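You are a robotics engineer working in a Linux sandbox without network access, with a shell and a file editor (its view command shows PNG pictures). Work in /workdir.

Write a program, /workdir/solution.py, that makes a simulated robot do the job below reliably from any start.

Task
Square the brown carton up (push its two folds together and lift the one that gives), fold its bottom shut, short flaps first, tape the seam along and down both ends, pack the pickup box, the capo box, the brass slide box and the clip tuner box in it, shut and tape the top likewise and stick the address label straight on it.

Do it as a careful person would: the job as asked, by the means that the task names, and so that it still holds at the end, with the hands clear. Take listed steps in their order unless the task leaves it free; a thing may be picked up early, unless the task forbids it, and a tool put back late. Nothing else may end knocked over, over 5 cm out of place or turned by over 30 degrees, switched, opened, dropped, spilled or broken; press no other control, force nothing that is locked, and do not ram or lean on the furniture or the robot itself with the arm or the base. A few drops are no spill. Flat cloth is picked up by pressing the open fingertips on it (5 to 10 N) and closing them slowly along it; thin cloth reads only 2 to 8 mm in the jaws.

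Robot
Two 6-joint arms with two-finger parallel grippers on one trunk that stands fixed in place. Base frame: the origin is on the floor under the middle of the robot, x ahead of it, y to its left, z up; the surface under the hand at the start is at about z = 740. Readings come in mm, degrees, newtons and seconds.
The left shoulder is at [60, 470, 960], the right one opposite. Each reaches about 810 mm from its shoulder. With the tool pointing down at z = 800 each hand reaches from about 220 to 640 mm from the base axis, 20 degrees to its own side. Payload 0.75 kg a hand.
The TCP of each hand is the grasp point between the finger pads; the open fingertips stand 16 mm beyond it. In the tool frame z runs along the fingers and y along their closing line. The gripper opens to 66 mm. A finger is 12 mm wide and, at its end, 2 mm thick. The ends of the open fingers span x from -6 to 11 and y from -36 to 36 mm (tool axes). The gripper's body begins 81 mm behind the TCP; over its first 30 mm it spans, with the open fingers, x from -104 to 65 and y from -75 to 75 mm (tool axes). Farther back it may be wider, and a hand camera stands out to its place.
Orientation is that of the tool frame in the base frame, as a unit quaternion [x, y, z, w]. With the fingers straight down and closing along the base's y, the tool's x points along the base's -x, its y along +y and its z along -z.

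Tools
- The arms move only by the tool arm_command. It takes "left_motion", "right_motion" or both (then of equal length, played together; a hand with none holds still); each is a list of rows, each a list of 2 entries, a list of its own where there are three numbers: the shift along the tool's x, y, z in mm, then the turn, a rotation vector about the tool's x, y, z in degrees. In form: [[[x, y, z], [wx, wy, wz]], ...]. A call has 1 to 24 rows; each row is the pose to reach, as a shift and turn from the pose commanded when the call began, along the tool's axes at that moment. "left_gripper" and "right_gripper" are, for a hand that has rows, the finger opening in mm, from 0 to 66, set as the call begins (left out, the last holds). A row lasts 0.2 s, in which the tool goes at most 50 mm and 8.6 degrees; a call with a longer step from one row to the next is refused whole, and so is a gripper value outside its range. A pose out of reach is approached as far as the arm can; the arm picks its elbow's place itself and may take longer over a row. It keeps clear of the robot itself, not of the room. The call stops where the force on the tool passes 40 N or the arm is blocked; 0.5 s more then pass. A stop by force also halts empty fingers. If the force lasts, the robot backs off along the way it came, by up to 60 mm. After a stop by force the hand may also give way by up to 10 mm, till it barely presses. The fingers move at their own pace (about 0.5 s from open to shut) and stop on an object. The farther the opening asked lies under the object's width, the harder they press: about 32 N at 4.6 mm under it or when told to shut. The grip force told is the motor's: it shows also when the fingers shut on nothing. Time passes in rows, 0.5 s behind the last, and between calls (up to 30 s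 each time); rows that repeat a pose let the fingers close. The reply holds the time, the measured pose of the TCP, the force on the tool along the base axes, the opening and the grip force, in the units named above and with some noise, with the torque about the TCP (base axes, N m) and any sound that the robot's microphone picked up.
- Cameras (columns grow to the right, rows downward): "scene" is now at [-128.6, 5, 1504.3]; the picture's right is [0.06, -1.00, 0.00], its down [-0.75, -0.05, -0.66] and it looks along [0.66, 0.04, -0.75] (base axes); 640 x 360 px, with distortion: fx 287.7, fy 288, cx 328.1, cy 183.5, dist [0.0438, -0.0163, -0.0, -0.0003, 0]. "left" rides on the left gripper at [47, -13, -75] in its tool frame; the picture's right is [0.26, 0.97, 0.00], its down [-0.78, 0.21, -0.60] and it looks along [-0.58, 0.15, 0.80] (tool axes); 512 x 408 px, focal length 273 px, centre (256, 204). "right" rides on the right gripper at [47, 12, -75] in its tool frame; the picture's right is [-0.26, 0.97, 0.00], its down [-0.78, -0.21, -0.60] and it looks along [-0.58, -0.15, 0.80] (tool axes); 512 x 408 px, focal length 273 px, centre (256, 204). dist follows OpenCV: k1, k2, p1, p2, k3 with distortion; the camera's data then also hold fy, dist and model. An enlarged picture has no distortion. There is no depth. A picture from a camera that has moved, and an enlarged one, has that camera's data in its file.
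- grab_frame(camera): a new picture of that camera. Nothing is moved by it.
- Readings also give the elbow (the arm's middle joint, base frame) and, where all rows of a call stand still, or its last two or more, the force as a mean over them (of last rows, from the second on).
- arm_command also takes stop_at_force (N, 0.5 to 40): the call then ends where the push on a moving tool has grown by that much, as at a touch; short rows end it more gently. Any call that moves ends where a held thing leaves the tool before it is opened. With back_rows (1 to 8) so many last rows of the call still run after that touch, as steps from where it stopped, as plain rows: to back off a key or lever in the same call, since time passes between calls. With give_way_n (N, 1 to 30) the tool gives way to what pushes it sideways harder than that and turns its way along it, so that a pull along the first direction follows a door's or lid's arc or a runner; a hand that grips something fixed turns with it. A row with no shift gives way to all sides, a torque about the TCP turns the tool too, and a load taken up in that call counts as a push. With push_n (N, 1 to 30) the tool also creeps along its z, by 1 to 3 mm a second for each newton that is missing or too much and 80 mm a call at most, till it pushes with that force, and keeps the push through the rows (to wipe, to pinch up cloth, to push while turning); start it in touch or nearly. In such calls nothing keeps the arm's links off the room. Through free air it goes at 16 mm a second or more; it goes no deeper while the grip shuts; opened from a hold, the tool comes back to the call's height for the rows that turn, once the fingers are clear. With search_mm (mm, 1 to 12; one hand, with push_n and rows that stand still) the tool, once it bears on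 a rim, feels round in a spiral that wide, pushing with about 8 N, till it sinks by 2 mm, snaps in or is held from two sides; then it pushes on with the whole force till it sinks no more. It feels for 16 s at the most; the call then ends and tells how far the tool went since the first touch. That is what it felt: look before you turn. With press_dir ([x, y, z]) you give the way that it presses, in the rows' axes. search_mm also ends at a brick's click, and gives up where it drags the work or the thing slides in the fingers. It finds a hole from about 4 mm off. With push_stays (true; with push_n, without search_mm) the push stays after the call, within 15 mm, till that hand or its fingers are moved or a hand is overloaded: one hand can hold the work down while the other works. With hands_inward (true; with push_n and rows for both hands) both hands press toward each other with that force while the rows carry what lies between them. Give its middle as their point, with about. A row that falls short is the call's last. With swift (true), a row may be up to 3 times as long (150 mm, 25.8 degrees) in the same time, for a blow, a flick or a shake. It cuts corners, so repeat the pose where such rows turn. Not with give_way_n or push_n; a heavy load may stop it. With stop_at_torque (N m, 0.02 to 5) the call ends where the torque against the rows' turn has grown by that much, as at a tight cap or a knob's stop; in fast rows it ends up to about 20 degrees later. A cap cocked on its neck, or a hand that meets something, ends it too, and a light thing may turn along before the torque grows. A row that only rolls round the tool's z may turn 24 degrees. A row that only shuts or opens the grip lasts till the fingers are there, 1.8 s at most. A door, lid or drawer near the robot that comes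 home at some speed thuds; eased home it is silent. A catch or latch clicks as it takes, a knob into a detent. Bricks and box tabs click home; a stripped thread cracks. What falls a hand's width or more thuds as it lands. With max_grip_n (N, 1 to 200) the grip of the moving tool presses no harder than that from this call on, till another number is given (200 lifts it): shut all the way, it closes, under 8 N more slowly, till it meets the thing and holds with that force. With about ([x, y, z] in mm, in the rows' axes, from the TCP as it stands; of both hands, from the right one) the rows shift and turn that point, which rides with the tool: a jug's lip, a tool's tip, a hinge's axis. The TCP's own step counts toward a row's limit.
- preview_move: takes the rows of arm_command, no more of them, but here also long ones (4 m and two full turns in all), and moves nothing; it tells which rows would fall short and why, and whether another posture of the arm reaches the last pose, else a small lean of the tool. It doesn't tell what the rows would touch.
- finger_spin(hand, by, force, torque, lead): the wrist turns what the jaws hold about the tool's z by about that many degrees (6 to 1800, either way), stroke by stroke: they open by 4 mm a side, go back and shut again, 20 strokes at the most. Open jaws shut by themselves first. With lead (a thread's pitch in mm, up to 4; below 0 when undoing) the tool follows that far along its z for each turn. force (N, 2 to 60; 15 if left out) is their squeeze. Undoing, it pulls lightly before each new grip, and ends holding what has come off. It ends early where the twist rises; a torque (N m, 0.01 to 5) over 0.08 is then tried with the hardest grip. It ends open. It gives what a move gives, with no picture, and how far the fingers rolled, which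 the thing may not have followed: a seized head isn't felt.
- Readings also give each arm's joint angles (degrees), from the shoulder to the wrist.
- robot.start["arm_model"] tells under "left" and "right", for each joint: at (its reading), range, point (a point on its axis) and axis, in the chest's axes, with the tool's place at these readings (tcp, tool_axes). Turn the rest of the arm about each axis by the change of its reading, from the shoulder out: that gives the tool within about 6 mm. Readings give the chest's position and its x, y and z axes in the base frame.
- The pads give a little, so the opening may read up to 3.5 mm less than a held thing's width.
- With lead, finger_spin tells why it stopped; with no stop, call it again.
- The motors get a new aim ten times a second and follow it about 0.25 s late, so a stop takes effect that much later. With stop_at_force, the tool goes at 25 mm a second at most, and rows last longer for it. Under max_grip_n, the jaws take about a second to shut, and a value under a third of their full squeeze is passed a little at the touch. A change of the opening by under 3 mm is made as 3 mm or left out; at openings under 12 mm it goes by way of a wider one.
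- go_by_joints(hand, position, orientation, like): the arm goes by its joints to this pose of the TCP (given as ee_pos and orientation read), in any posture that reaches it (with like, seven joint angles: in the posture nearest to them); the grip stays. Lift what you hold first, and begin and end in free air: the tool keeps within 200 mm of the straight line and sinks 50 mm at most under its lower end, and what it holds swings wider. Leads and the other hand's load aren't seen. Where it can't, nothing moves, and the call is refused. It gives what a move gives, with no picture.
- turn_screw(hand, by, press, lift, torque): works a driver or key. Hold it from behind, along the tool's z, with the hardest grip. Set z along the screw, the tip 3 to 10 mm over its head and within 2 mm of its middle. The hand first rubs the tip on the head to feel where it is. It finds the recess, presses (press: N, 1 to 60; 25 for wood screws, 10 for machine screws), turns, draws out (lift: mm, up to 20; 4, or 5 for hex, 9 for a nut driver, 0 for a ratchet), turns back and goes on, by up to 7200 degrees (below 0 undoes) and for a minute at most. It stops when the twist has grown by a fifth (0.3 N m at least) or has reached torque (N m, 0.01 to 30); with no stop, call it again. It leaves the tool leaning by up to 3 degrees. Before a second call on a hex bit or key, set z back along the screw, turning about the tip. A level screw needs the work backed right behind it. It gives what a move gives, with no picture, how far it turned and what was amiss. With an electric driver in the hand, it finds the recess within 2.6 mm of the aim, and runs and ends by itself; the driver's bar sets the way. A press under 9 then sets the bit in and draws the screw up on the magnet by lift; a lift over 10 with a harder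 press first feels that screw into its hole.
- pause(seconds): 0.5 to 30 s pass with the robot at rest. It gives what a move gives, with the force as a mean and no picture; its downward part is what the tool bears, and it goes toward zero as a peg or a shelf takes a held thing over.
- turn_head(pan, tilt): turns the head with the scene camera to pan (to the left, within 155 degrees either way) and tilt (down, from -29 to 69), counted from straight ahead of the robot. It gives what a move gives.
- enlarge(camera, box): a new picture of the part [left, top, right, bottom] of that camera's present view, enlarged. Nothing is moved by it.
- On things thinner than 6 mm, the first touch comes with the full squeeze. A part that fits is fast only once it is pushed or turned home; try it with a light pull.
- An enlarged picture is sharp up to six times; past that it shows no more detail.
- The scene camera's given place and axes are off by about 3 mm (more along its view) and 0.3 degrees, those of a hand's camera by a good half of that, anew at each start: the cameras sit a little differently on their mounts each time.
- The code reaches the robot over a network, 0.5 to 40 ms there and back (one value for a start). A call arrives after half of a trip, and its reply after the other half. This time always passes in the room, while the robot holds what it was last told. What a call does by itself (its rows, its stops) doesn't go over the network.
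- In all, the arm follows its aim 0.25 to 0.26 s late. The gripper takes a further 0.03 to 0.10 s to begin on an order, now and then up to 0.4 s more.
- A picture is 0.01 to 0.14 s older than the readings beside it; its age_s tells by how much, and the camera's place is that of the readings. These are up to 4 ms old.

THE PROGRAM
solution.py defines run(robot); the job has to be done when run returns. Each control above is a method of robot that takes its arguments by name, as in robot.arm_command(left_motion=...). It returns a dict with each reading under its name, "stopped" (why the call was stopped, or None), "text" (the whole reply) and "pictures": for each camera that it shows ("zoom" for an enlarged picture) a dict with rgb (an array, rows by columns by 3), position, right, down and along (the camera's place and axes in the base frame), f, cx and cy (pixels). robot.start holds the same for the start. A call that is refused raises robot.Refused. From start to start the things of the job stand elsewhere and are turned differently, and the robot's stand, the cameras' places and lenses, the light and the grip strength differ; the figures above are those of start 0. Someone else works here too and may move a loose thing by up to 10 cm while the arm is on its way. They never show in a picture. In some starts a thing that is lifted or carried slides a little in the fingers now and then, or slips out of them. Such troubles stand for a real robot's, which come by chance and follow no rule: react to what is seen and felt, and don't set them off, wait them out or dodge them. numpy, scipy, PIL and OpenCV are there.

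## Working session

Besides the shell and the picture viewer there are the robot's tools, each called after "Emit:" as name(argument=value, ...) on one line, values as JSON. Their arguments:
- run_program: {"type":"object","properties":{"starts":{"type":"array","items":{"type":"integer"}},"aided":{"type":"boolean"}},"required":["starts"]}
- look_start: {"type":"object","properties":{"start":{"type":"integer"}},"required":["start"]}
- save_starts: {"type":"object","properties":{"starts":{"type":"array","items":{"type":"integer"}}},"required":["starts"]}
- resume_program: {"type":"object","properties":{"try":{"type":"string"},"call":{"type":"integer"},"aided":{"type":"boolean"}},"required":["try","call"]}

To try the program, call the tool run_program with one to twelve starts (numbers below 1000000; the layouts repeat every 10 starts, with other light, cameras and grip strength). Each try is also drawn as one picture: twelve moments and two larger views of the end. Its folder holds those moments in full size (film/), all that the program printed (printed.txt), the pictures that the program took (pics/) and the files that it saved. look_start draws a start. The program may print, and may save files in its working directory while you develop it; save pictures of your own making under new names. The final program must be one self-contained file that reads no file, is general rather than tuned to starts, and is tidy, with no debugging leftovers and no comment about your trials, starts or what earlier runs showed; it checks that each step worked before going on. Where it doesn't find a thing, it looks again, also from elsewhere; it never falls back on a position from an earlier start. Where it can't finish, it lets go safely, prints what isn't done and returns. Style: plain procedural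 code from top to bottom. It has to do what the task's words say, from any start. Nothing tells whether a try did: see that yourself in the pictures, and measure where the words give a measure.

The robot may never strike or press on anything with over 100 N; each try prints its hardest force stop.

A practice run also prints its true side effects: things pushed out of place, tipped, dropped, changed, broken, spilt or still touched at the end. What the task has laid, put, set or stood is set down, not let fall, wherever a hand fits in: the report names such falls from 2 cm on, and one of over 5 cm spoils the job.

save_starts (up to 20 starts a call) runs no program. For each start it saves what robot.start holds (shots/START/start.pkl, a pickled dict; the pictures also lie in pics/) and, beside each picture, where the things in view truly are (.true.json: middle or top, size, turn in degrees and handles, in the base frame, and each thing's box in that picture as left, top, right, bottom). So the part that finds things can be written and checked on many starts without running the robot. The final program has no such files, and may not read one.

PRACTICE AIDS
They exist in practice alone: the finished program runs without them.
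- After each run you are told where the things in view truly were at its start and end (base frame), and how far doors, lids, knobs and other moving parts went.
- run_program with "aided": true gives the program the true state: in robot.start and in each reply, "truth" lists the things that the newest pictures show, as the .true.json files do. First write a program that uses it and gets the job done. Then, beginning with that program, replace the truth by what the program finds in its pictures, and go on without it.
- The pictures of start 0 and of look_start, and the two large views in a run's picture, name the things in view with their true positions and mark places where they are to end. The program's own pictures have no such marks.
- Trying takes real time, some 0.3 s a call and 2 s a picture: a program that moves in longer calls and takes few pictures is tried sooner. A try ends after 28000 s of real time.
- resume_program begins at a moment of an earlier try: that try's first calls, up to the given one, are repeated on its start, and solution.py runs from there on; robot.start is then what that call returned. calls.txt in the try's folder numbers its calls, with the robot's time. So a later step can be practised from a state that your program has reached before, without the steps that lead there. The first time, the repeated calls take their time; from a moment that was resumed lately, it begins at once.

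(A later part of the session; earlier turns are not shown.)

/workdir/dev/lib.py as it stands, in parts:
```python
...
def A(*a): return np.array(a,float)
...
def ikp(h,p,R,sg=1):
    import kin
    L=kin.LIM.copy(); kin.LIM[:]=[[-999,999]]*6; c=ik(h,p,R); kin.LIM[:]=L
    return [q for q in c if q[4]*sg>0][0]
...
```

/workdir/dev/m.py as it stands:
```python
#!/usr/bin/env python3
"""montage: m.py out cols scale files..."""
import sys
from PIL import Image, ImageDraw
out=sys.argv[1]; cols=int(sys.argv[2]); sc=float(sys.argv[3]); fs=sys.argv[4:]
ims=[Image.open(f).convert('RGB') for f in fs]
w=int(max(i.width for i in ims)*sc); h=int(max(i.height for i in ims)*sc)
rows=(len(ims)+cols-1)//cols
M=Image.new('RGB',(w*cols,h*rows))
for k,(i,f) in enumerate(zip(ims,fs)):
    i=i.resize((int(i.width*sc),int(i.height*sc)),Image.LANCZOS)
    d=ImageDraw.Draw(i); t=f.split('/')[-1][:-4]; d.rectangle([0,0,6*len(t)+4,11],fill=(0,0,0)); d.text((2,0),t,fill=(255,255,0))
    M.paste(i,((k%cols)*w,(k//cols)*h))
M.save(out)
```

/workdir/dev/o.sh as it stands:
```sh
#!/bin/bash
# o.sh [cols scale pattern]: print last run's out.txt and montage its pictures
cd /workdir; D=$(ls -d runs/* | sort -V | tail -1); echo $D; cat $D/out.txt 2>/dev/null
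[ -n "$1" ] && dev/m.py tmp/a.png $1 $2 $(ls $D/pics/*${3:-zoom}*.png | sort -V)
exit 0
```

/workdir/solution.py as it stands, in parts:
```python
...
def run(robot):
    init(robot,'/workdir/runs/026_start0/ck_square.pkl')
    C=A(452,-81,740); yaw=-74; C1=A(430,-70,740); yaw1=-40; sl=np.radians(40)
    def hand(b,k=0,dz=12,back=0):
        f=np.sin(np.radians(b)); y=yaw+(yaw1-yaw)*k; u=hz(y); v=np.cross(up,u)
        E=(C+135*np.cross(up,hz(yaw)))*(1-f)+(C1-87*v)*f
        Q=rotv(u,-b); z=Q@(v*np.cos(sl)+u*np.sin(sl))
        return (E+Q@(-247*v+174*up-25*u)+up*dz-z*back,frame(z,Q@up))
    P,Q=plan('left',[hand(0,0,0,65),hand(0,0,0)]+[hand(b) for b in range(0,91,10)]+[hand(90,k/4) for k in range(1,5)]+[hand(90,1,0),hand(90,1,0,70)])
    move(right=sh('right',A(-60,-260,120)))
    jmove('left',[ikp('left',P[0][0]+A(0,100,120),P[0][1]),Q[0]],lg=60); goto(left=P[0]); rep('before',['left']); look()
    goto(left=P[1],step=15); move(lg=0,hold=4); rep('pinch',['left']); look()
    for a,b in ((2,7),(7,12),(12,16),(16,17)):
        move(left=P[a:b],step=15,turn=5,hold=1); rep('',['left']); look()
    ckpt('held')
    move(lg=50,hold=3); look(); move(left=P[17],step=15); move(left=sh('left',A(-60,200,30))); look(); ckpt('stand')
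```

Emit:
resume_program(try="026_start0", call=64, aided=true)

```text
start 0: the program ran to its end; ended at 103 s after 26 calls; force stops 0; side effects: none; picture: runs/028_start0/film.png
truly, at the start (base frame, mm): brown carton middle [452.0, 88.0, 742.0], turned -81.0 degrees; pickup box middle [623.0, 274.0, 758.0], turned -42.0 degrees; brown carton inside top [408.0, 81.0, 828.0], turned -81.0 degrees; capo box middle [549.0, -303.0, 753.0], turned 36.0 degrees; brass slide box middle [365.0, 306.0, 757.0], turned -17.0 degrees; clip tuner box middle [388.0, -270.0, 755.0], turned 7.0 degrees; address label middle [459.0, 448.0, 815.0], turned -105.0 degrees; brown carton back bottom flap middle [385.0, -94.0, 752.0], turned to 0.0 degrees (shut 90.0, open 0.0); brown carton left bottom flap middle [358.0, 109.0, 749.0], turned to 0.0 degrees (shut 90.0, open 0.0); brown carton front bottom flap middle [359.0, 74.0, 742.0], turned to 0.0 degrees (shut 90.0, open 0.0); brown carton left wall middle [447.0, 123.0, 749.0], turned to 2.0 degrees (shut 90.0, open 0.0); brown carton back wall middle [477.0, -80.0, 752.0], turned to 178.0 degrees (shut 90.0, open 0.0); label feeder middle [484.0, 441.0, 777.0], turned -105.0 degrees; brown carton left top flap middle [536.0, 136.0, 749.0], turned to 0.0 degrees (shut 90.0, open 0.0); brown carton front top flap middle [545.0, 102.0, 742.0], turned to 0.0 degrees (shut 90.0, open 0.0); brown carton back top flap middle [570.0, -66.0, 752.0], turned to 0.0 degrees (shut 90.0, open 0.0)
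truly, at the end (base frame, mm): brown carton middle [471.0, -39.0, 742.0], turned -85.0 degrees; pickup box middle [623.0, 274.0, 758.0], turned -42.0 degrees; brown carton inside top [426.0, -43.0, 828.0], turned -85.0 degrees; capo box middle [549.0, -303.0, 753.0], turned 36.0 degrees; brass slide box middle [353.0, 288.0, 757.0], turned -40.0 degrees; clip tuner box middle [389.0, -272.0, 755.0], turned 8.0 degrees; address label middle [459.0, 448.0, 815.0], turned -105.0 degrees; brown carton back bottom flap middle [388.0, -160.0, 872.0], turned to 1.7 degrees (shut 90.0, open 0.0); brown carton right bottom flap middle [398.0, -224.0, 806.0], turned to 0.3 degrees (shut 90.0, open 0.0); brown carton back wall middle [481.0, -151.0, 873.0], turned to 131.4 degrees (shut 90.0, open 0.0); brown carton right wall middle [487.0, -216.0, 806.0], turned to 48.6 degrees (shut 90.0, open 0.0); brown carton left bottom flap middle [375.0, 18.0, 809.0], turned to -0.1 degrees (shut 90.0, open 0.0); brown carton left wall middle [465.0, 26.0, 809.0], turned to 48.6 degrees (shut 90.0, open 0.0); red tape gun middle [516.0, -443.0, 769.0], turned 5.0 degrees; brown carton back top flap middle [575.0, -142.0, 873.0], turned to 0.0 degrees (shut 90.0, open 0.0); label feeder middle [484.0, 441.0, 777.0], turned -105.0 degrees
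truly, parts that move: brown carton back bottom flap turns from 90 (shut) to 0 (open) degrees: 0 at the start, 0 to 3.5 on the way, 1.7 at the end; brown carton left bottom flap turns from 90 (shut) to 0 (open) degrees: 0 at the start, -0.1 to 1.2 on the way, -0.1 at the end; brown carton front bottom flap turns from 90 (shut) to 0 (open) degrees: 0 at the start, 0 to 5.8 on the way, 1 at the end; brown carton left wall turns from 90 (shut) to 0 (open) degrees: 2 at the start, 2 to 89.5 on the way, 48.6 at the end; brown carton back wall turns from 90 (shut) to 0 (open) degrees: 178 at the start, 90.5 to 178 on the way, 131.4 at the end; brown carton left top flap turns from 90 (shut) to 0 (open) degrees: 0 at the start, 0 to 0 on the way, 0 at the end; brown carton front top flap turns from 90 (shut) to 0 (open) degrees: 0 at the start, 0 to 0.1 on the way, 0.1 at the end; brown carton back top flap turns from 90 (shut) to 0 (open) degrees: 0 at the start, 0 to 0 on the way, 0 at the end
```

```bash
cd /workdir; dev/o.sh 3 0.6 | cut -c1-260
```

```text
runs/028_start0
plan left 12.0 [  85.5   43.5   94.3 -111.9   71.3   51.5] [ 51.6  16.7  80.3 -10.7  44.1  16.7]
[70] before | l p[266.1 -75.3 934.5] e[-20.9 -39.6  66.7] r[-7.1 -5.6 -5.3] F[ -1.6 -12.2  32.7] gap55.5
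   T bbf=3 bw=108 lw=72 fbf=6 | {'brown carton': ([450.0, -82.0, 762.0], -74.0, 11)} []
[76] pinch | l p[338.5 -88.8 911.8] e[ 1.5 -1.9 -9.6] r[ 1.6  0.1 -0.2] F[-0.5  2.9  0.1] gap0.0
   T bbf=2 bw=131 lw=49 | {'brown carton': ([471.0, -39.0, 742.0], -85.0, 0), 'inside': ([426.0, -43.0, 828.0], -85.0, None)} []
[78]  | l p[ 349.4  -75.2 1022.6] e[  0.2  -1.9 -21.5] r[2.4 0.4 0.2] F[-0.4 -0.1 -3.9] gap0.0
   T bbf=2 bw=131 lw=49 | {'brown carton': ([471.0, -39.0, 742.0], -85.0, 0)} []
[80]  | l p[507.3 -23.  992.1] e[ 0.6 -1.  -6.9] r[0.6 0.5 0.2] F[-12.4  10.6  -3.7] gap0.0
   T bw=131 lw=49 bbf=2 | {'brown carton': ([471.0, -39.0, 742.0], -85.0, 0), 'inside': ([426.0, -43.0, 828.0], -85.0, None)} []
[82]  | l p[471.9  11.9 982.9] e[  5.1  -0.8 -16.1] r[ 1.6  0.9 -0. ] F[ 8.3 -9.9  0.8] gap0.0
   T lw=49 bw=131 bbf=2 | {'brown carton': ([471.0, -39.0, 742.0], -85.0, 0), 'inside': ([426.0, -43.0, 828.0], -85.0, None)} []
[84]  | l p[471.2  13.  973.9] e[  4.4   0.3 -13.1] r[1.4 0.7 0.2] F[ 6.9 -7.4  1.6] gap0.0
   T lw=49 bw=131 bbf=2 | {'brown carton': ([471.0, -39.0, 742.0], -85.0, 0), 'inside': ([426.0, -43.0, 828.0], -85.0, None)} []
CKPT held 85
   T lw=49 bw=131 bbf=2 | {'brown carton': ([471.0, -39.0, 742.0], -85.0, 0), 'inside': ([426.0, -43.0, 828.0], -85.0, None)} []
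   T bbf=2 bw=131 lw=49 | {'brown carton': ([471.0, -39.0, 742.0], -85.0, 0), 'inside': ([426.0, -43.0, 828.0], -85.0, None)} []
CKPT stand 90
```

View /workdir/tmp/a.png

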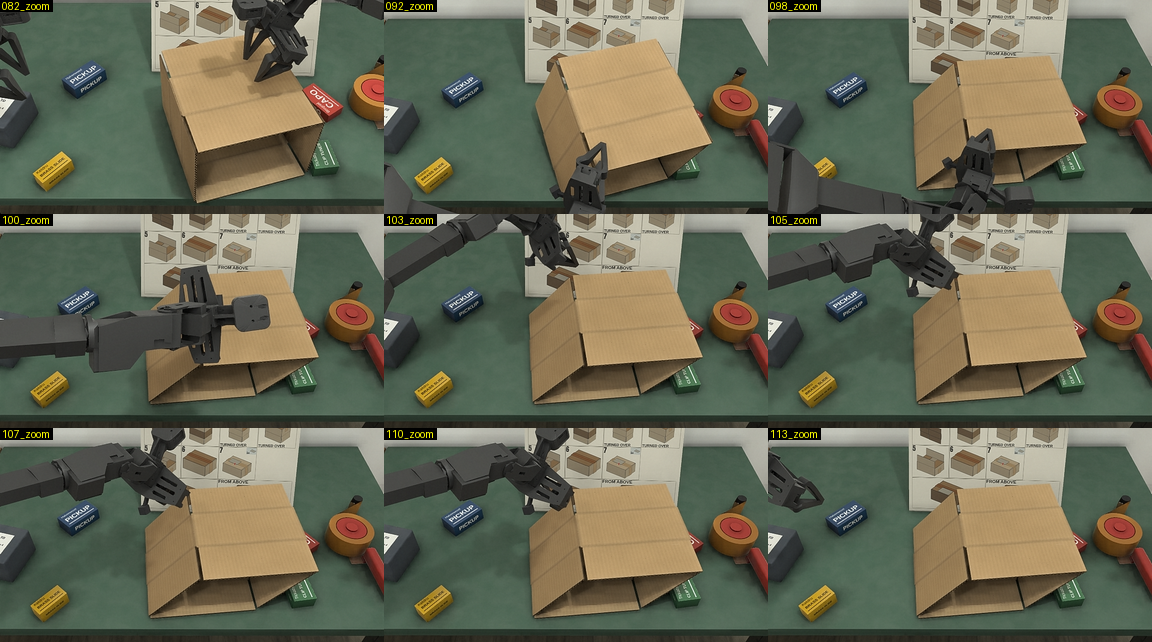

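```bash
cd /workdir; python3 - <<'E'
s=open('solution.py').read()
s=s.replace("ikp('left',P[0][0]+A(0,100,120),P[0][1])","ikp('left',P[0][0]+A(-50,60,120),P[0][1]),ikp('left',P[0][0]+A(-30,20,20),P[0][1])")
open('solution.py','w').write(s)
E
```

```text
(no output)
```

Emit:
resume_program(try="026_start0", call=64, aided=true)

```text
start 0: the program ran to its end; ended at 102 s after 26 calls; force stops 0; side effects: none; picture: runs/029_start0/film.png
truly, at the start (base frame, mm): brown carton middle [452.0, 88.0, 742.0], turned -81.0 degrees; pickup box middle [623.0, 274.0, 758.0], turned -42.0 degrees; brown carton inside top [408.0, 81.0, 828.0], turned -81.0 degrees; capo box middle [549.0, -303.0, 753.0], turned 36.0 degrees; brass slide box middle [365.0, 306.0, 757.0], turned -17.0 degrees; clip tuner box middle [388.0, -270.0, 755.0], turned 7.0 degrees; address label middle [459.0, 448.0, 815.0], turned -105.0 degrees; brown carton back bottom flap middle [385.0, -94.0, 752.0], turned to 0.0 degrees (shut 90.0, open 0.0); brown carton left bottom flap middle [358.0, 109.0, 749.0], turned to 0.0 degrees (shut 90.0, open 0.0); brown carton front bottom flap middle [359.0, 74.0, 742.0], turned to 0.0 degrees (shut 90.0, open 0.0); brown carton left wall middle [447.0, 123.0, 749.0], turned to 2.0 degrees (shut 90.0, open 0.0); brown carton back wall middle [477.0, -80.0, 752.0], turned to 178.0 degrees (shut 90.0, open 0.0); label feeder middle [484.0, 441.0, 777.0], turned -105.0 degrees; brown carton left top flap middle [536.0, 136.0, 749.0], turned to 0.0 degrees (shut 90.0, open 0.0); brown carton front top flap middle [545.0, 102.0, 742.0], turned to 0.0 degrees (shut 90.0, open 0.0); brown carton back top flap middle [570.0, -66.0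, 752.0], turned to 0.0 degrees (shut 90.0, open 0.0)
truly, at the end (base frame, mm): brown carton middle [373.0, -128.0, 876.0], turned -41.0 degrees; pickup box middle [623.0, 274.0, 758.0], turned -42.0 degrees; brown carton inside top [430.0, -63.0, 921.0], turned -41.0 degrees; capo box middle [549.0, -303.0, 753.0], turned 36.0 degrees; brass slide box middle [353.0, 288.0, 757.0], turned -40.0 degrees; clip tuner box middle [388.0, -270.0, 755.0], turned 7.0 degrees; address label middle [459.0, 448.0, 815.0], turned -105.0 degrees; brown carton left bottom flap middle [347.0, 10.0, 966.0], turned to 1.5 degrees (shut 90.0, open 0.0); brown carton front bottom flap middle [373.0, -127.0, 970.0], turned to 1.2 degrees (shut 90.0, open 0.0); brown carton right bottom flap middle [530.0, -151.0, 966.0], turned to -1.1 degrees (shut 90.0, open 0.0); brown carton back bottom flap middle [503.0, -12.0, 970.0], turned to -0.9 degrees (shut 90.0, open 0.0); brown carton left wall middle [346.0, 10.0, 876.0], turned to 82.8 degrees (shut 90.0, open 0.0); brown carton right wall middle [529.0, -150.0, 876.0], turned to 82.8 degrees (shut 90.0, open 0.0); brown carton back wall middle [502.0, -12.0, 876.0], turned to 97.2 degrees (shut 90.0, open 0.0); red tape gun middle [516.0, -443.0, 769.0], turned 5.0 degrees; brown carton left top flap middle [346.0, 10.0, 787.0], turned to 0.0 degrees (shut 90.0, open 0.0)
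truly, parts that move: brown carton back bottom flap turns from 90 (shut) to 0 (open) degrees: 0 at the start, -4.8 to 0.5 on the way, -0.9 at the end; brown carton left bottom flap turns from 90 (shut) to 0 (open) degrees: 0 at the start, 0 to 1.5 on the way, 1.5 at the end; brown carton front bottom flap turns from 90 (shut) to 0 (open) degrees: 0 at the start, 0 to 1.2 on the way, 1.2 at the end; brown carton left wall turns from 90 (shut) to 0 (open) degrees: 2 at the start, 2 to 89.5 on the way, 82.8 at the end; brown carton back wall turns from 90 (shut) to 0 (open) degrees: 178 at the start, 90.5 to 178 on the way, 97.2 at the end; brown carton left top flap turns from 90 (shut) to 0 (open) degrees: 0 at the start, 0 to 0 on the way, 0 at the end; brown carton front top flap turns from 90 (shut) to 0 (open) degrees: 0 at the start, 0 to 0.1 on the way, 0.1 at the end; brown carton back top flap turns from 90 (shut) to 0 (open) degrees: 0 at the start, 0 to 0 on the way, 0 at the end
```

```bash
cd /workdir; dev/o.sh 3 0.6 | cut -c1-260
```

```text
runs/029_start0
plan left 12.0 [  85.5   43.5   94.3 -111.9   71.3   51.5] [ 51.6  16.7  80.3 -10.7  44.1  16.7]
[70] before | l p[277.  -62.6 911.8] e[ 6.9 -0.1 -8.7] r[ 1.8 -0.5  0.4] F[0.8 4.4 1.8] gap60.5
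   T bw=91 lw=89 rw=89 | {'brown carton': ([452.0, -81.0, 742.0], -74.0, 0)} []
[76] pinch | l p[340.2 -88.5 917. ] e[ 7.7 -0.6 -9.3] r[ 1.2 -0.4  0.3] F[0.8 1.2 0.2] gap2.5
   T bw=93 lw=87 rw=87 | {'brown carton': ([452.0, -81.0, 742.0], -74.0, 0)} []
[78]  | l p[ 351.5  -73.7 1021.9] e[  2.3  -0.4 -22.2] r[2.2 0.4 0.1] F[-0.3 -0.2 -4.2] gap2.5
   T bbf=-5 bw=93 lw=87 rw=87 | {'brown carton': ([340.0, -102.0, 819.0], -75.0, 35), 'inside': ([353.0, -99.0, 915.0], -75.0, None)} []
[80]  | l p[507.8 -21.6 989.6] e[ 1.1  0.4 -9.4] r[ 1.1  0.5 -0.1] F[-13.1  10.   -3.7] gap2.5
   T bbf=-2 bw=94 lw=86 rw=86 | {'brown carton': ([351.0, -91.0, 888.0], -75.0, 88), 'inside': ([433.0, -69.0, 936.0], -75.0, None)} []
[82]  | l p[471.2  10.9 980.9] e[  4.4  -1.8 -18.1] r[ 1.4  0.7 -0.1] F[ 6.9 -7.6 -2.1] gap2.5
   T bw=95 lw=85 rw=85 | {'brown carton': ([376.0, -131.0, 881.0], -41.0, 90), 'inside': ([433.0, -67.0, 926.0], -41.0, None)} []
[84]  | l p[470.3  11.5 978.8] e[ 3.5 -1.2 -8.2] r[ 0.9  0.3 -0.1] F[ 6.4 -7.4  2.9] gap2.5
   T bw=96 lw=84 rw=84 | {'brown carton': ([374.0, -130.0, 879.0], -41.0, 90), 'inside': ([432.0, -65.0, 924.0], -41.0, None)} []
CKPT held 85
   T bw=97 lw=83 rw=83 | {'brown carton': ([373.0, -128.0, 876.0], -41.0, 90), 'inside': ([430.0, -63.0, 921.0], -41.0, None)} []
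   T lw=83 rw=83 bw=97 | {'brown carton': ([373.0, -128.0, 876.0], -41.0, 90), 'inside': ([430.0, -63.0, 921.0], -41.0, None)} []
CKPT stand 90
```

View /workdir/tmp/a.png

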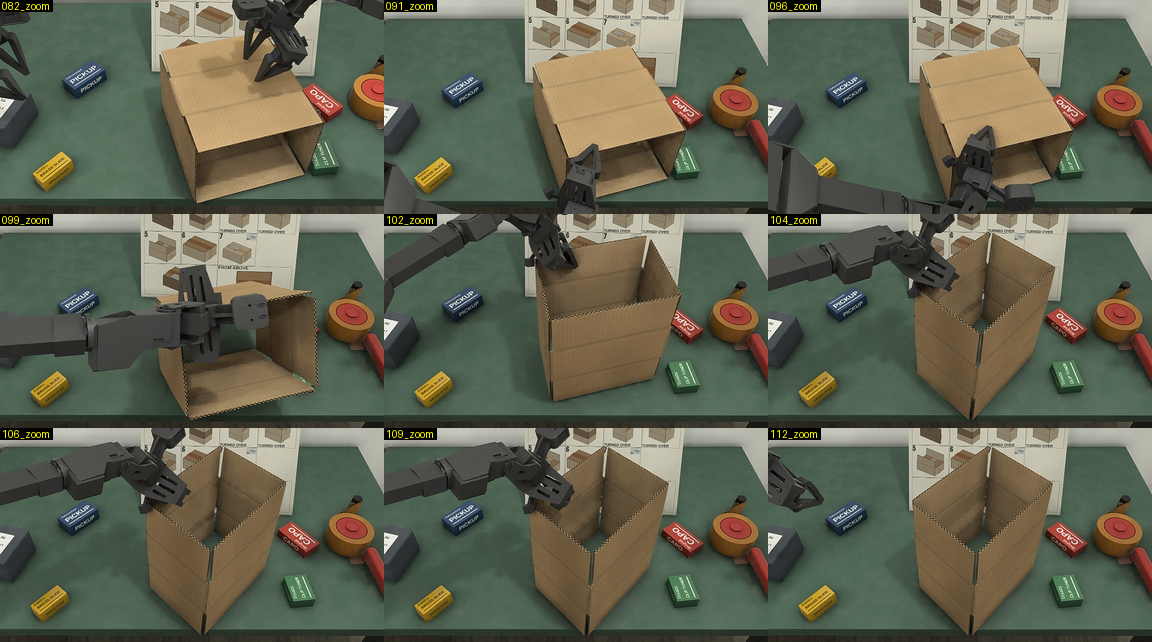

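```bash
cd /workdir; ls; ls dev runs | head -80; cat solution.py
```

```text
dev
pics
runs
shots
solution.py
start0
tmp
dev:
__pycache__
exp_turn90.py
geo.py
kin.py
lib.py
m.py
o.sh
plot.py
stiff.py
v.sh

runs:
002_start0
003_start0
004_start0
005_start3
006_start3
007_start3
008_start3
009_start3
010_start0
011_start0
012_start0
013_start0
014_start0
015_start0
016_start0
017_start0
018_start0
019_start0
020_start0
021_start0
022_start0
023_start0
024_start0
025_start0
026_start0
027_start0
028_start0
029_start0
import sys; sys.path.insert(0,'/workdir/dev')
from lib import *
def look(): zoom(A(450,-30,880),280); flaps()
def run(robot):
    init(robot,'/workdir/runs/026_start0/ck_square.pkl')
    C=A(452,-81,740); yaw=-74; C1=A(430,-70,740); yaw1=-40; sl=np.radians(40)
    def hand(b,k=0,dz=12,back=0):
        f=np.sin(np.radians(b)); y=yaw+(yaw1-yaw)*k; u=hz(y); v=np.cross(up,u)
        E=(C+135*np.cross(up,hz(yaw)))*(1-f)+(C1-87*v)*f
        Q=rotv(u,-b); z=Q@(v*np.cos(sl)+u*np.sin(sl))
        return (E+Q@(-247*v+174*up-25*u)+up*dz-z*back,frame(z,Q@up))
    P,Q=plan('left',[hand(0,0,0,65),hand(0,0,0)]+[hand(b) for b in range(0,91,10)]+[hand(90,k/4) for k in range(1,5)]+[hand(90,1,0),hand(90,1,0,70)])
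    move(right=sh('right',A(-60,-260,120)))
    jmove('left',[ikp('left',P[0][0]+A(-50,60,120),P[0][1]),ikp('left',P[0][0]+A(-30,20,20),P[0][1]),Q[0]],lg=60); goto(left=P[0]); rep('before',['left']); look()
    goto(left=P[1],step=15); move(lg=0,hold=4); rep('pinch',['left']); look()
    for a,b in ((2,7),(7,12),(12,16),(16,17)):
        move(left=P[a:b],step=15,turn=5,hold=1); rep('',['left']); look()
    ckpt('held')
    move(lg=50,hold=3); look(); move(left=P[17],step=15); move(left=sh('left',A(-60,200,30))); look(); ckpt('stand')
```

```bash
cd /workdir; cat dev/lib.py; cat dev/kin.py; cat dev/geo.py; cat dev/o.sh dev/v.sh
```

```text
import sys, os, pickle, time
sys.path.insert(0,'/workdir/dev')
import numpy as np, cv2
from scipy.spatial.transform import Rotation as Rot
from geo import *
from kin import *
np.set_printoptions(precision=1,suppress=True,linewidth=160)
H=('left','right')
DOWN=np.diag([-1.,1,-1])
import builtins
def print(*a):
    with open('out.txt','a') as f: builtins.print(*a,file=f)
class G: pass
g=G()
def A(*a): return np.array(a,float)
def unit(v): v=np.asarray(v,float); return v/np.linalg.norm(v)
def tool(yaw=0,pitch=0,roll=0):
    """down, facing yaw; pitch>0 swings the fingers forward (along yaw)"""
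    return Rz(yaw)@Ry(-pitch)@Rx(roll)@DOWN
def call(name,**kw):
    g.n+=1
    r=getattr(g.robot,name)(**kw)
    if 'left_ee_pos' in r: g.r=r
    if 'truth' in r and r['pictures']: g.truth={t['name'].replace('brown carton ',''):t for t in r['truth']}
    return r
def meas(h): return np.array(g.r[h+'_ee_pos']),Rot.from_quat(g.r[h+'_orientation']).as_matrix()
def init(robot,state=None):
    g.robot=robot; g.r=robot.start; g.n=0; g.mem={}
    if 'truth' in robot.start: g.truth={t['name'].replace('brown carton ',''):t for t in robot.start['truth']}
    if isinstance(state,tuple):
        with open(f'/workdir/runs/{state[0]}/log.pkl','rb') as f:
            while 1:
                try: n,cmd,r=pickle.load(f)
                except EOFError: break
                if n<=state[1]: g.cmd=cmd; g.r=r
        g.n=state[1]
    elif state:
        d=pickle.load(open(state,'rb')); g.cmd=d['cmd']; g.n=d['n']; g.mem=d['mem']; g.r=d['r']
    else: g.cmd={h:meas(h) for h in H}
def ckpt(name):
    pickle.dump(dict(cmd=g.cmd,n=g.n,mem=g.mem,r={k:v for k,v in g.r.items() if k!='pictures'}),open(f'ck_{name}.pkl','wb')); print('CKPT',name,g.n)
def jgo(h,p,R,like=None):
    kw={} if like is None else dict(like=list(map(float,like)))
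    r=call('go_by_joints',hand=h,position=list(map(float,p)),orientation=Rot.from_matrix(R).as_quat().tolist(),**kw)
    g.cmd[h]=(np.array(p,float),R); 
    if r['stopped']: print('jgo stopped',r['stopped']); g.cmd[h]=meas(h)
    return r
def move(left=None,right=None,lg=None,rg=None,step=40,turn=8,hold=0,**kw):
    ways={h:([w] if isinstance(w,tuple) else list(w)) for h,w in (('left',left),('right',right)) if w is not None}
    for h,gr in (('left',lg),('right',rg)):
        if gr is not None and h not in ways: ways[h]=[g.cmd[h]]
    n=max(len(w) for w in ways.values())
    for h in ways: ways[h]=[g.cmd[h]]+ways[h]+[ways[h][-1]]*(n-len(ways[h]))
    rows={h:[] for h in ways}
    for i in range(n):
        k=1; seg={}
        for h,w in ways.items():
            (p0,R0),(p1,R1)=w[i],w[i+1]; p0=np.array(p0,float); p1=np.array(p1,float); rv=Rot.from_matrix(R0.T@R1).as_rotvec()
            seg[h]=(p0,R0,p1,rv); k=max(k,int(np.ceil(np.linalg.norm(p1-p0)/step)),int(np.ceil(np.degrees(np.linalg.norm(rv))/turn)))
        for h,(p0,R0,p1,rv) in seg.items():
            rows[h]+=[(p0+(p1-p0)*j/k,R0@Rot.from_rotvec(rv*j/k).as_matrix()) for j in range(1,k+1)]
    for h in rows: rows[h]+=[rows[h][-1]]*hold
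    N=len(next(iter(rows.values())))
    for a in range(0,N,24):
        args=dict(kw)
        for h,rw in rows.items():
            p0,R0=g.cmd[h]
            args[h+'_motion']=[[(R0.T@(p-p0)).tolist(),Rot.from_matrix(R0.T@R).as_rotvec(degrees=True).tolist()] for p,R in rw[a:a+24]]
        if a==0:
            if lg is not None: args['left_gripper']=lg
            if rg is not None: args['right_gripper']=rg
        r=call('arm_command',**args)
        for h,rw in rows.items(): g.cmd[h]=rw[a:a+24][-1]
        if not r['stopped'] and 'push_n' not in kw:
            with open('log.pkl','ab') as f: pickle.dump((g.n,dict(g.cmd),{k:v for k,v in r.items() if k not in('pictures','text')}),f)
        short=[h for h in rows if any(k.startswith(h+' hand out of reach') for k in r)]
        if short:
            for h in rows: g.cmd[h]=meas(h)
            r['stopped']='short'
        if r['stopped']:
            print('  STOP',r['stopped'])
            for h in rows: g.cmd[h]=meas(h)
            break
    extra=[k for k in r if not any(k.startswith(x) for x in ('left_','right_','chest','head','time_s','text','stopped','pictures','truth','left joints','right joints','stops so'))]
    for k in extra: print('  NOTE',k,':',r[k])
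    return r
def settle(left=None,right=None,n=2,tol=1.0):
    for _ in range(n):
        w={}
        for h,t in (('left',left),('right',right)):
            if t is None: continue
            p,R=meas(h); e=t[0]-p; dR=t[1]@R.T
            if np.linalg.norm(e)>tol or Rot.from_matrix(dR).magnitude()>0.01: w[h]=(g.cmd[h][0]+e,dR@g.cmd[h][1])
        if not w: return
        move(**w)
def goto(left=None,right=None,n=2,**kw):
    r=move(left,right,**kw)
    if not r['stopped']: settle(*[None if w is None else (w if isinstance(w,tuple) else w[-1]) for w in (left,right)],n=n)
def rep(tag='',hs=H):
    s=f'[{g.n}] {tag}'
    for h in hs:
        p,R=meas(h); c,Rc=g.cmd[h]
        s+=f" | {h[0]} p{p} e{p-c} r{Rot.from_matrix(R@Rc.T).as_rotvec(degrees=True)} F{np.array(g.r[h+'_force'])} gap{g.r[h+'_finger_gap']}"
    print(s)
def snap(cam='scene'): return call('grab_frame',camera=cam)['pictures'][cam]
def zoom(X,w=200,cam='scene',pic=None):
    if pic is None:
        if not hasattr(g,'scene'): g.scene=snap()
        pic=g.scene
    u=project(pic,X); hh,ww=pic['rgb'].shape[:2]; h=w*hh/ww
    u=np.clip(u,[w/2,h/2],[ww-w/2,hh-h/2])
    return call('enlarge',camera=cam,box=[int(u[0]-w/2),int(u[1]-h/2),int(u[0]+w/2),int(u[1]+h/2)])['pictures']['zoom']
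def head(pan,tilt):
    call('turn_head',pan=pan,tilt=tilt); g.scene=snap(); return g.scene
def tru():
    t=g.truth; s=''
    for k,v in t.items():
        if 'now' in v: s+=f" {''.join(w[0] for w in k.split())}={v['now']:.0f}"
    c=t.get('brown carton')
    print('   T',s,'| carton',c and (c['centre'],c['yaw'],c['tilt']),'| inside',t.get('inside',{}).get('top'))
KJ=A(80,250,250,60,100,20)
def jac(h,q):
    p,R,_,_=fk(h,q); J=np.zeros((6,6))
    for i in range(6):
        d=np.zeros(6); d[i]=1e-3; p2,R2,_,_=fk(h,q+d)
        J[:3,i]=(p2-p)/1000/np.radians(1e-3); J[3:,i]=Rot.from_matrix(R2@R.T).as_rotvec()/np.radians(1e-3)
    return J
def qnow(h): return np.array(g.r[h+'_joint angles'])[[0,1,3,4,5,6]]
def near_ik(h,p,R):
    c=ik(h,p,R); q=qnow(h)
    return min(c,key=lambda x:abs(x-q).sum()) if c else None
def lean(h,pose,F,at=(0,0,16)):
    """commanded pose for which the tool at pose exerts F at the tool point at"""
    p,R=pose; q=near_ik(h,p,R)
    w=np.r_[F,np.cross(R@A(*at)/1000,F)]
    p2,R2,_,_=fk(h,q+np.degrees(jac(h,q).T@w/KJ)); return p2,R2
def sh(h,d): return (g.cmd[h][0]+d,g.cmd[h][1])
def tip(X,R): return (np.array(X,float)-16*R[:,2],R)
up=A(0,0,1)
def hz(a): return A(np.cos(np.radians(a)),np.sin(np.radians(a)),0)
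def gunR(d,lean):
    X=-(up*np.cos(np.radians(lean))+d*np.sin(np.radians(lean))); Z=np.cross(up,d); return np.column_stack([X,np.cross(Z,X),Z])
def comp(a,b): return (a[0]+a[1]@b[0],a[1]@b[1])
def inv(a): return (-a[1].T@a[0],a[1].T)
def gun_true():
    t=g.truth['red tape gun']; R=Rz(t['yaw']); return (A(*t['centre'])+R@A(141.5,-50.5,0),R)
def q7(q): return [q[0],q[1],0,q[2],q[3],q[4],q[5]]
def follow(h,poses,q):
    out=[]
    for p,R in poses:
        c=ik(h,p,R)
        if not c: return None
        n=min(c,key=lambda x:abs(x-q).sum())
        if out and abs(n-q).max()>60: return None
        q=n; out.append(q)
    return np.array(out)
def jstart(h,poses):
    best=None
    for q in ik(h,*poses[0]):
        Q=follow(h,poses,q)
        if Q is None: continue
        m=min((Q-LIM[:,0]).min(),(LIM[:,1]-Q).min(),abs(Q[:,4]).min())
        if best is None or m>best[0]: best=(m,Q)
    print('jstart margin',best[0],best[1][0],best[1][-1])
    return jgo(h,*poses[0],like=q7(best[1][0]))
def qcmd(h): return near_ik(h,*g.cmd[h])
def jrows(h,q0,q1,step=5):
    n=max(1,int(np.ceil(max(abs(q1-q0).max(),abs((q1-q0)[:3]).max()*1.5)/step)))
    return [fk(h,q0+(q1-q0)*k/n)[:2] for k in range(1,n+1)]
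def jmove(h,qs,step=5,**kw):
    q=qcmd(h); rows=[]
    for t in qs: rows+=jrows(h,q,np.array(t,float),step); q=np.array(t,float)
    return move(**{h:rows},step=49,turn=8.5,**kw)
def ikp(h,p,R,sg=1):
    import kin
    L=kin.LIM.copy(); kin.LIM[:]=[[-999,999]]*6; c=ik(h,p,R); kin.LIM[:]=L
    return [q for q in c if q[4]*sg>0][0]
CAM={'left':(A(47,-13,-75),np.column_stack([unit(A(.26,.97,0)),unit(A(-.78,.21,-.6)),unit(A(-.58,.15,.8))])),
     'right':(A(47,12,-75),np.column_stack([unit(A(-.26,.97,0)),unit(A(-.78,-.21,-.6)),unit(A(-.58,-.15,.8))]))}
for h in H:
    U,_,Vt=np.linalg.svd(CAM[h][1]); CAM[h]=(CAM[h][0],U@Vt)
def campose(h,C,X,roll=0):
    a=unit(np.array(X,float)-C); r=unit(np.cross(a,up)); R=np.column_stack([r,np.cross(a,r),a])@Rz(roll)
    return comp((np.array(C,float),R),inv(CAM[h]))
def watch(h,C,X):
    best=None
    for roll in range(0,360,15):
        P=campose(h,C,X,roll)
        for q in ik(h,*P):
            m=min((q-LIM[:,0]).min(),(LIM[:,1]-q).min(),abs(q[4])*2,40)-0.05*abs(q-qnow(h)).sum()-0.1*min(roll,360-roll)
            if q[4]>0 and (best is None or m>best[0]): best=(m,q,roll)
    print('watch',best); jmove(h,[best[1]])
def upright(pic):
    r=pic['right']; d=pic['down']; a=np.degrees(np.arctan2(-r[2],-d[2])); im=pic['rgb']; hh,ww=im.shape[:2]
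    return cv2.warpAffine(im,cv2.getRotationMatrix2D((ww/2,hh/2),-a,1),(ww,hh))
def see(h,X,w=250,tag=''):
    pic=snap(h); z=zoom(X,w,h,pic); cv2.imwrite(f'v{g.n:03d}{tag}.png',upright(z)[...,::-1])
from scipy.optimize import least_squares
def gun_pose(R0):
    t=g.truth['red tape gun']; c=A(*t['centre']); v=A(*t['handles'][0])-c
    def f(w):
        R=Rot.from_rotvec(w).as_matrix()@R0
        return np.r_[R@A(-93.8,-16.9,0)-v,(np.degrees(np.arccos(R[2,2]))-t['tilt'])*1.6,((np.degrees(np.arctan2(R[1,0],R[0,0]))-t['yaw']+180)%360-180)*1.6*np.hypot(R[0,0],R[1,0]),w*.5]
    R=Rot.from_rotvec(least_squares(f,np.zeros(3)).x).as_matrix()@R0
    return c+R@A(141.5,-50.5,0),R
def both(ws,**kw): return move(**{h:[w[h] for w in ws] for h in H},**kw)
def pads(C,u,a,out,F,al0=35,half=123):
    al=al0*np.cos(np.radians(a))-10*abs(np.sin(np.radians(a)))
    d=Rot.from_rotvec(u*np.radians(a)).apply(-up); w={}
    for h,s in (('left',1),('right',-1)):
        z=s*u*np.cos(np.radians(al))+d*np.sin(np.radians(al)); x=unit(d-z*(d@z)); R=np.column_stack([x,np.cross(z,x),z])
        w[h]=tip(C-s*u*(half+out+3),R)
        if F: w[h]=lean(h,w[h],s*u*F)
    return w
def frame(z,y): z=unit(z); y=unit(y-z*(y@z)); return np.column_stack([np.cross(y,z),y,z])
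def rotv(ax,a): return Rot.from_rotvec(unit(ax)*np.radians(a)).as_matrix()
def margin(Q): return min((Q-LIM[:,0]).min(),(LIM[:,1]-Q).min(),abs(Q[:,4]).min(),Q[:,2].min()-30)
def plan(h,poses,flip=True):
    best=None
    for f in ((0,180) if flip else (0,)):
        P=[(p,R@Rz(f)) for p,R in poses]
        for q in ik(h,*P[0]):
            Q=follow(h,P,q)
            if Q is not None and q[4]>0 and (best is None or margin(Q)>best[0]): best=(margin(Q),P,Q)
    print('plan',h,best[0].round(),best[2][0],best[2][-1]); return best[1],best[2]
def flaps():
    t=g.truth; print('   T',' '.join(f"{''.join(w[0] for w in k.split())}={v['now']:.0f}" for k,v in t.items() if 'now' in v and (abs(v['now'])>1.5)),'|',{k:(t[k].get('centre') or t[k].get('top'),t[k].get('yaw'),t[k].get('tilt')) for k in ('brown carton','inside') if k in t},[k for k in t if 'tape' in k and 'gun' not in k])
import numpy as np
from scipy.spatial.transform import Rotation as Rot
def Rz(a): return Rot.from_euler('z',a,degrees=True).as_matrix()
def Ry(a): return Rot.from_euler('y',a,degrees=True).as_matrix()
def Rx(a): return Rot.from_euler('x',a,degrees=True).as_matrix()
SG={'left':-1,'right':1}
L1,L2,L3,OFF=305.9,300.0,199.7,11.3
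LIM=np.array([[-175,175],[-104,70],[2,178],[-175,175],[-105,126],[-175,175]])
def fk(hand,q):
    q=np.array(q,float)
    if len(q)==7: q=q[[0,1,3,4,5,6]]
    s=SG[hand]; S=np.array([60,-470*s,960.])
    R=Rz(s*q[0]); E=S+R@Ry(q[1]+OFF)@[0,0,L1]
    R=R@Ry(q[1]+q[2]); W=E+R@[0,0,L2]
    R=R@Rz(s*q[3])@Ry(q[4])@Rz(s*q[5])
    return W+R@[0,0,L3],R,E,W
def ik(hand,p,R):
    s=SG[hand]; S=np.array([60,-470*s,960.]); W=np.array(p)-R[:,2]*L3-S
    d=np.linalg.norm(W)
    if d>L1+L2-0.01 : return []
    q1=np.degrees(np.arctan2(W[1],W[0])); el=np.degrees(np.arctan2(np.hypot(W[0],W[1]),W[2]))
    a=np.degrees(np.arccos(np.clip((L1**2+d*d-L2**2)/(2*L1*d),-1,1))); b=np.degrees(np.arccos(np.clip((L2**2+d*d-L1**2)/(2*L2*d),-1,1)))
    q2=el-a-OFF; q4=el+b-q2
    M=(Rz(q1)@Ry(q2+q4)).T@R
    q6=np.degrees(np.arccos(np.clip(M[2,2],-1,1))); q5=np.degrees(np.arctan2(M[1,2],M[0,2])); q7=np.degrees(np.arctan2(M[2,1],-M[2,0]))
    w=lambda a:(a+180)%360-180
    out=[]
    for c in ((q5,q6,q7),(w(q5+180),-q6,w(q7+180))):
        q=np.array([s*q1,q2,q4,s*c[0],c[1],s*c[2]])
        if np.all(q>=LIM[:,0]) and np.all(q<=LIM[:,1]): out.append(q)
    return out
if __name__=='__main__':
    import pickle
    for s in range(4):
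        d=pickle.load(open(f'/workdir/shots/{s}/start.pkl','rb'))
        for h in ('left','right'):
            p,R,E,W=fk(h,d[h+'_joint angles']); Rm=Rot.from_quat(d[h+'_orientation']).as_matrix()
            print(np.round(p-d[h+'_ee_pos'],1),np.round(Rot.from_matrix(Rm.T@R).as_rotvec(degrees=True),1),np.round(E-d[h+'_elbow'],1),np.round(ik(h,d[h+'_ee_pos'],Rm),1),d[h+'_joint angles'])
    p,R,E,W=fk('right',[-15.4, 42.7, 0.0, 65.0, 20.7, 74.7, -91.2]); print(p,Rot.from_matrix(R).as_quat(),'[588.1, -544.9, 861.2] [-0.563, 0.808, 0.12, 0.126]')
import numpy as np, cv2, pickle, json
from scipy.spatial.transform import Rotation as Rot
def load_pic(path):
    from PIL import Image
    d=json.load(open(path[:-4]+'.json'))
    d={k:(np.array(v,float) if isinstance(v,list) else v) for k,v in d.items()}
    d['rgb']=np.array(Image.open(path).convert('RGB')); return d
def project(pic,X):
    d=np.asarray(X,float)-pic['position']; z=d@pic['along']
    x,y=(d@pic['right'])/z,(d@pic['down'])/z
    if pic.get('dist') is not None:
        k1,k2,p1,p2,k3=pic['dist']; r2=np.minimum(x*x+y*y,3); g=1+k1*r2+k2*r2**2+k3*r2**3
        x,y=x*g+2*p1*x*y+p2*(r2+2*x*x), y*g+p1*(r2+2*y*y)+2*p2*x*y
    return np.stack([pic['cx']+pic['f']*x,pic['cy']+pic.get('fy',pic['f'])*y],-1)
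def ray(pic,u):
    u=np.asarray(u,float)
    x=(u[...,0]-pic['cx'])/pic['f']; y=(u[...,1]-pic['cy'])/pic.get('fy',pic['f'])
    if pic.get('dist') is not None:
        k1,k2,p1,p2,k3=pic['dist']; x0,y0=x,y
        for _ in range(8):
            r2=x*x+y*y; g=1+k1*r2+k2*r2**2+k3*r2**3
            x,y=(x0-2*p1*x*y-p2*(r2+2*x*x))/g,(y0-p1*(r2+2*y*y)-2*p2*x*y)/g
    return x[...,None]*pic['right']+y[...,None]*pic['down']+pic['along']
def onplane(pic,u,z):
    d=ray(pic,u); return pic['position']+d*((z-pic['position'][2])/d[...,2])[...,None]
def top(pic,z,xr,yr,res):
    xs=np.arange(xr[1],xr[0],-res); ys=np.arange(yr[1],yr[0],-res)
    X,Y=np.meshgrid(xs,ys,indexing='ij'); u=project(pic,np.stack([X,Y,np.full_like(X,z)],-1).astype(float)).astype(np.float32)
    return cv2.remap(pic['rgb'],u[...,0],u[...,1],cv2.INTER_CUBIC)
#!/bin/bash
# o.sh [cols scale pattern]: print last run's out.txt and montage its pictures
cd /workdir; D=$(ls -d runs/* | sort -V | tail -1); echo $D; cat $D/out.txt 2>/dev/null
[ -n "$1" ] && dev/m.py tmp/a.png $1 $2 $(ls $D/pics/*${3:-zoom}*.png | sort -V)
exit 0
#!/bin/bash
cd /workdir; D=$(ls -d runs/* | sort -V | tail -1); echo $D; cat $D/out.txt 2>/dev/null | cut -c1-240
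dev/m.py tmp/a.png ${1:-3} ${2:-1} $(find $D -name 'v[0-9]*.png' | sort -V)
```

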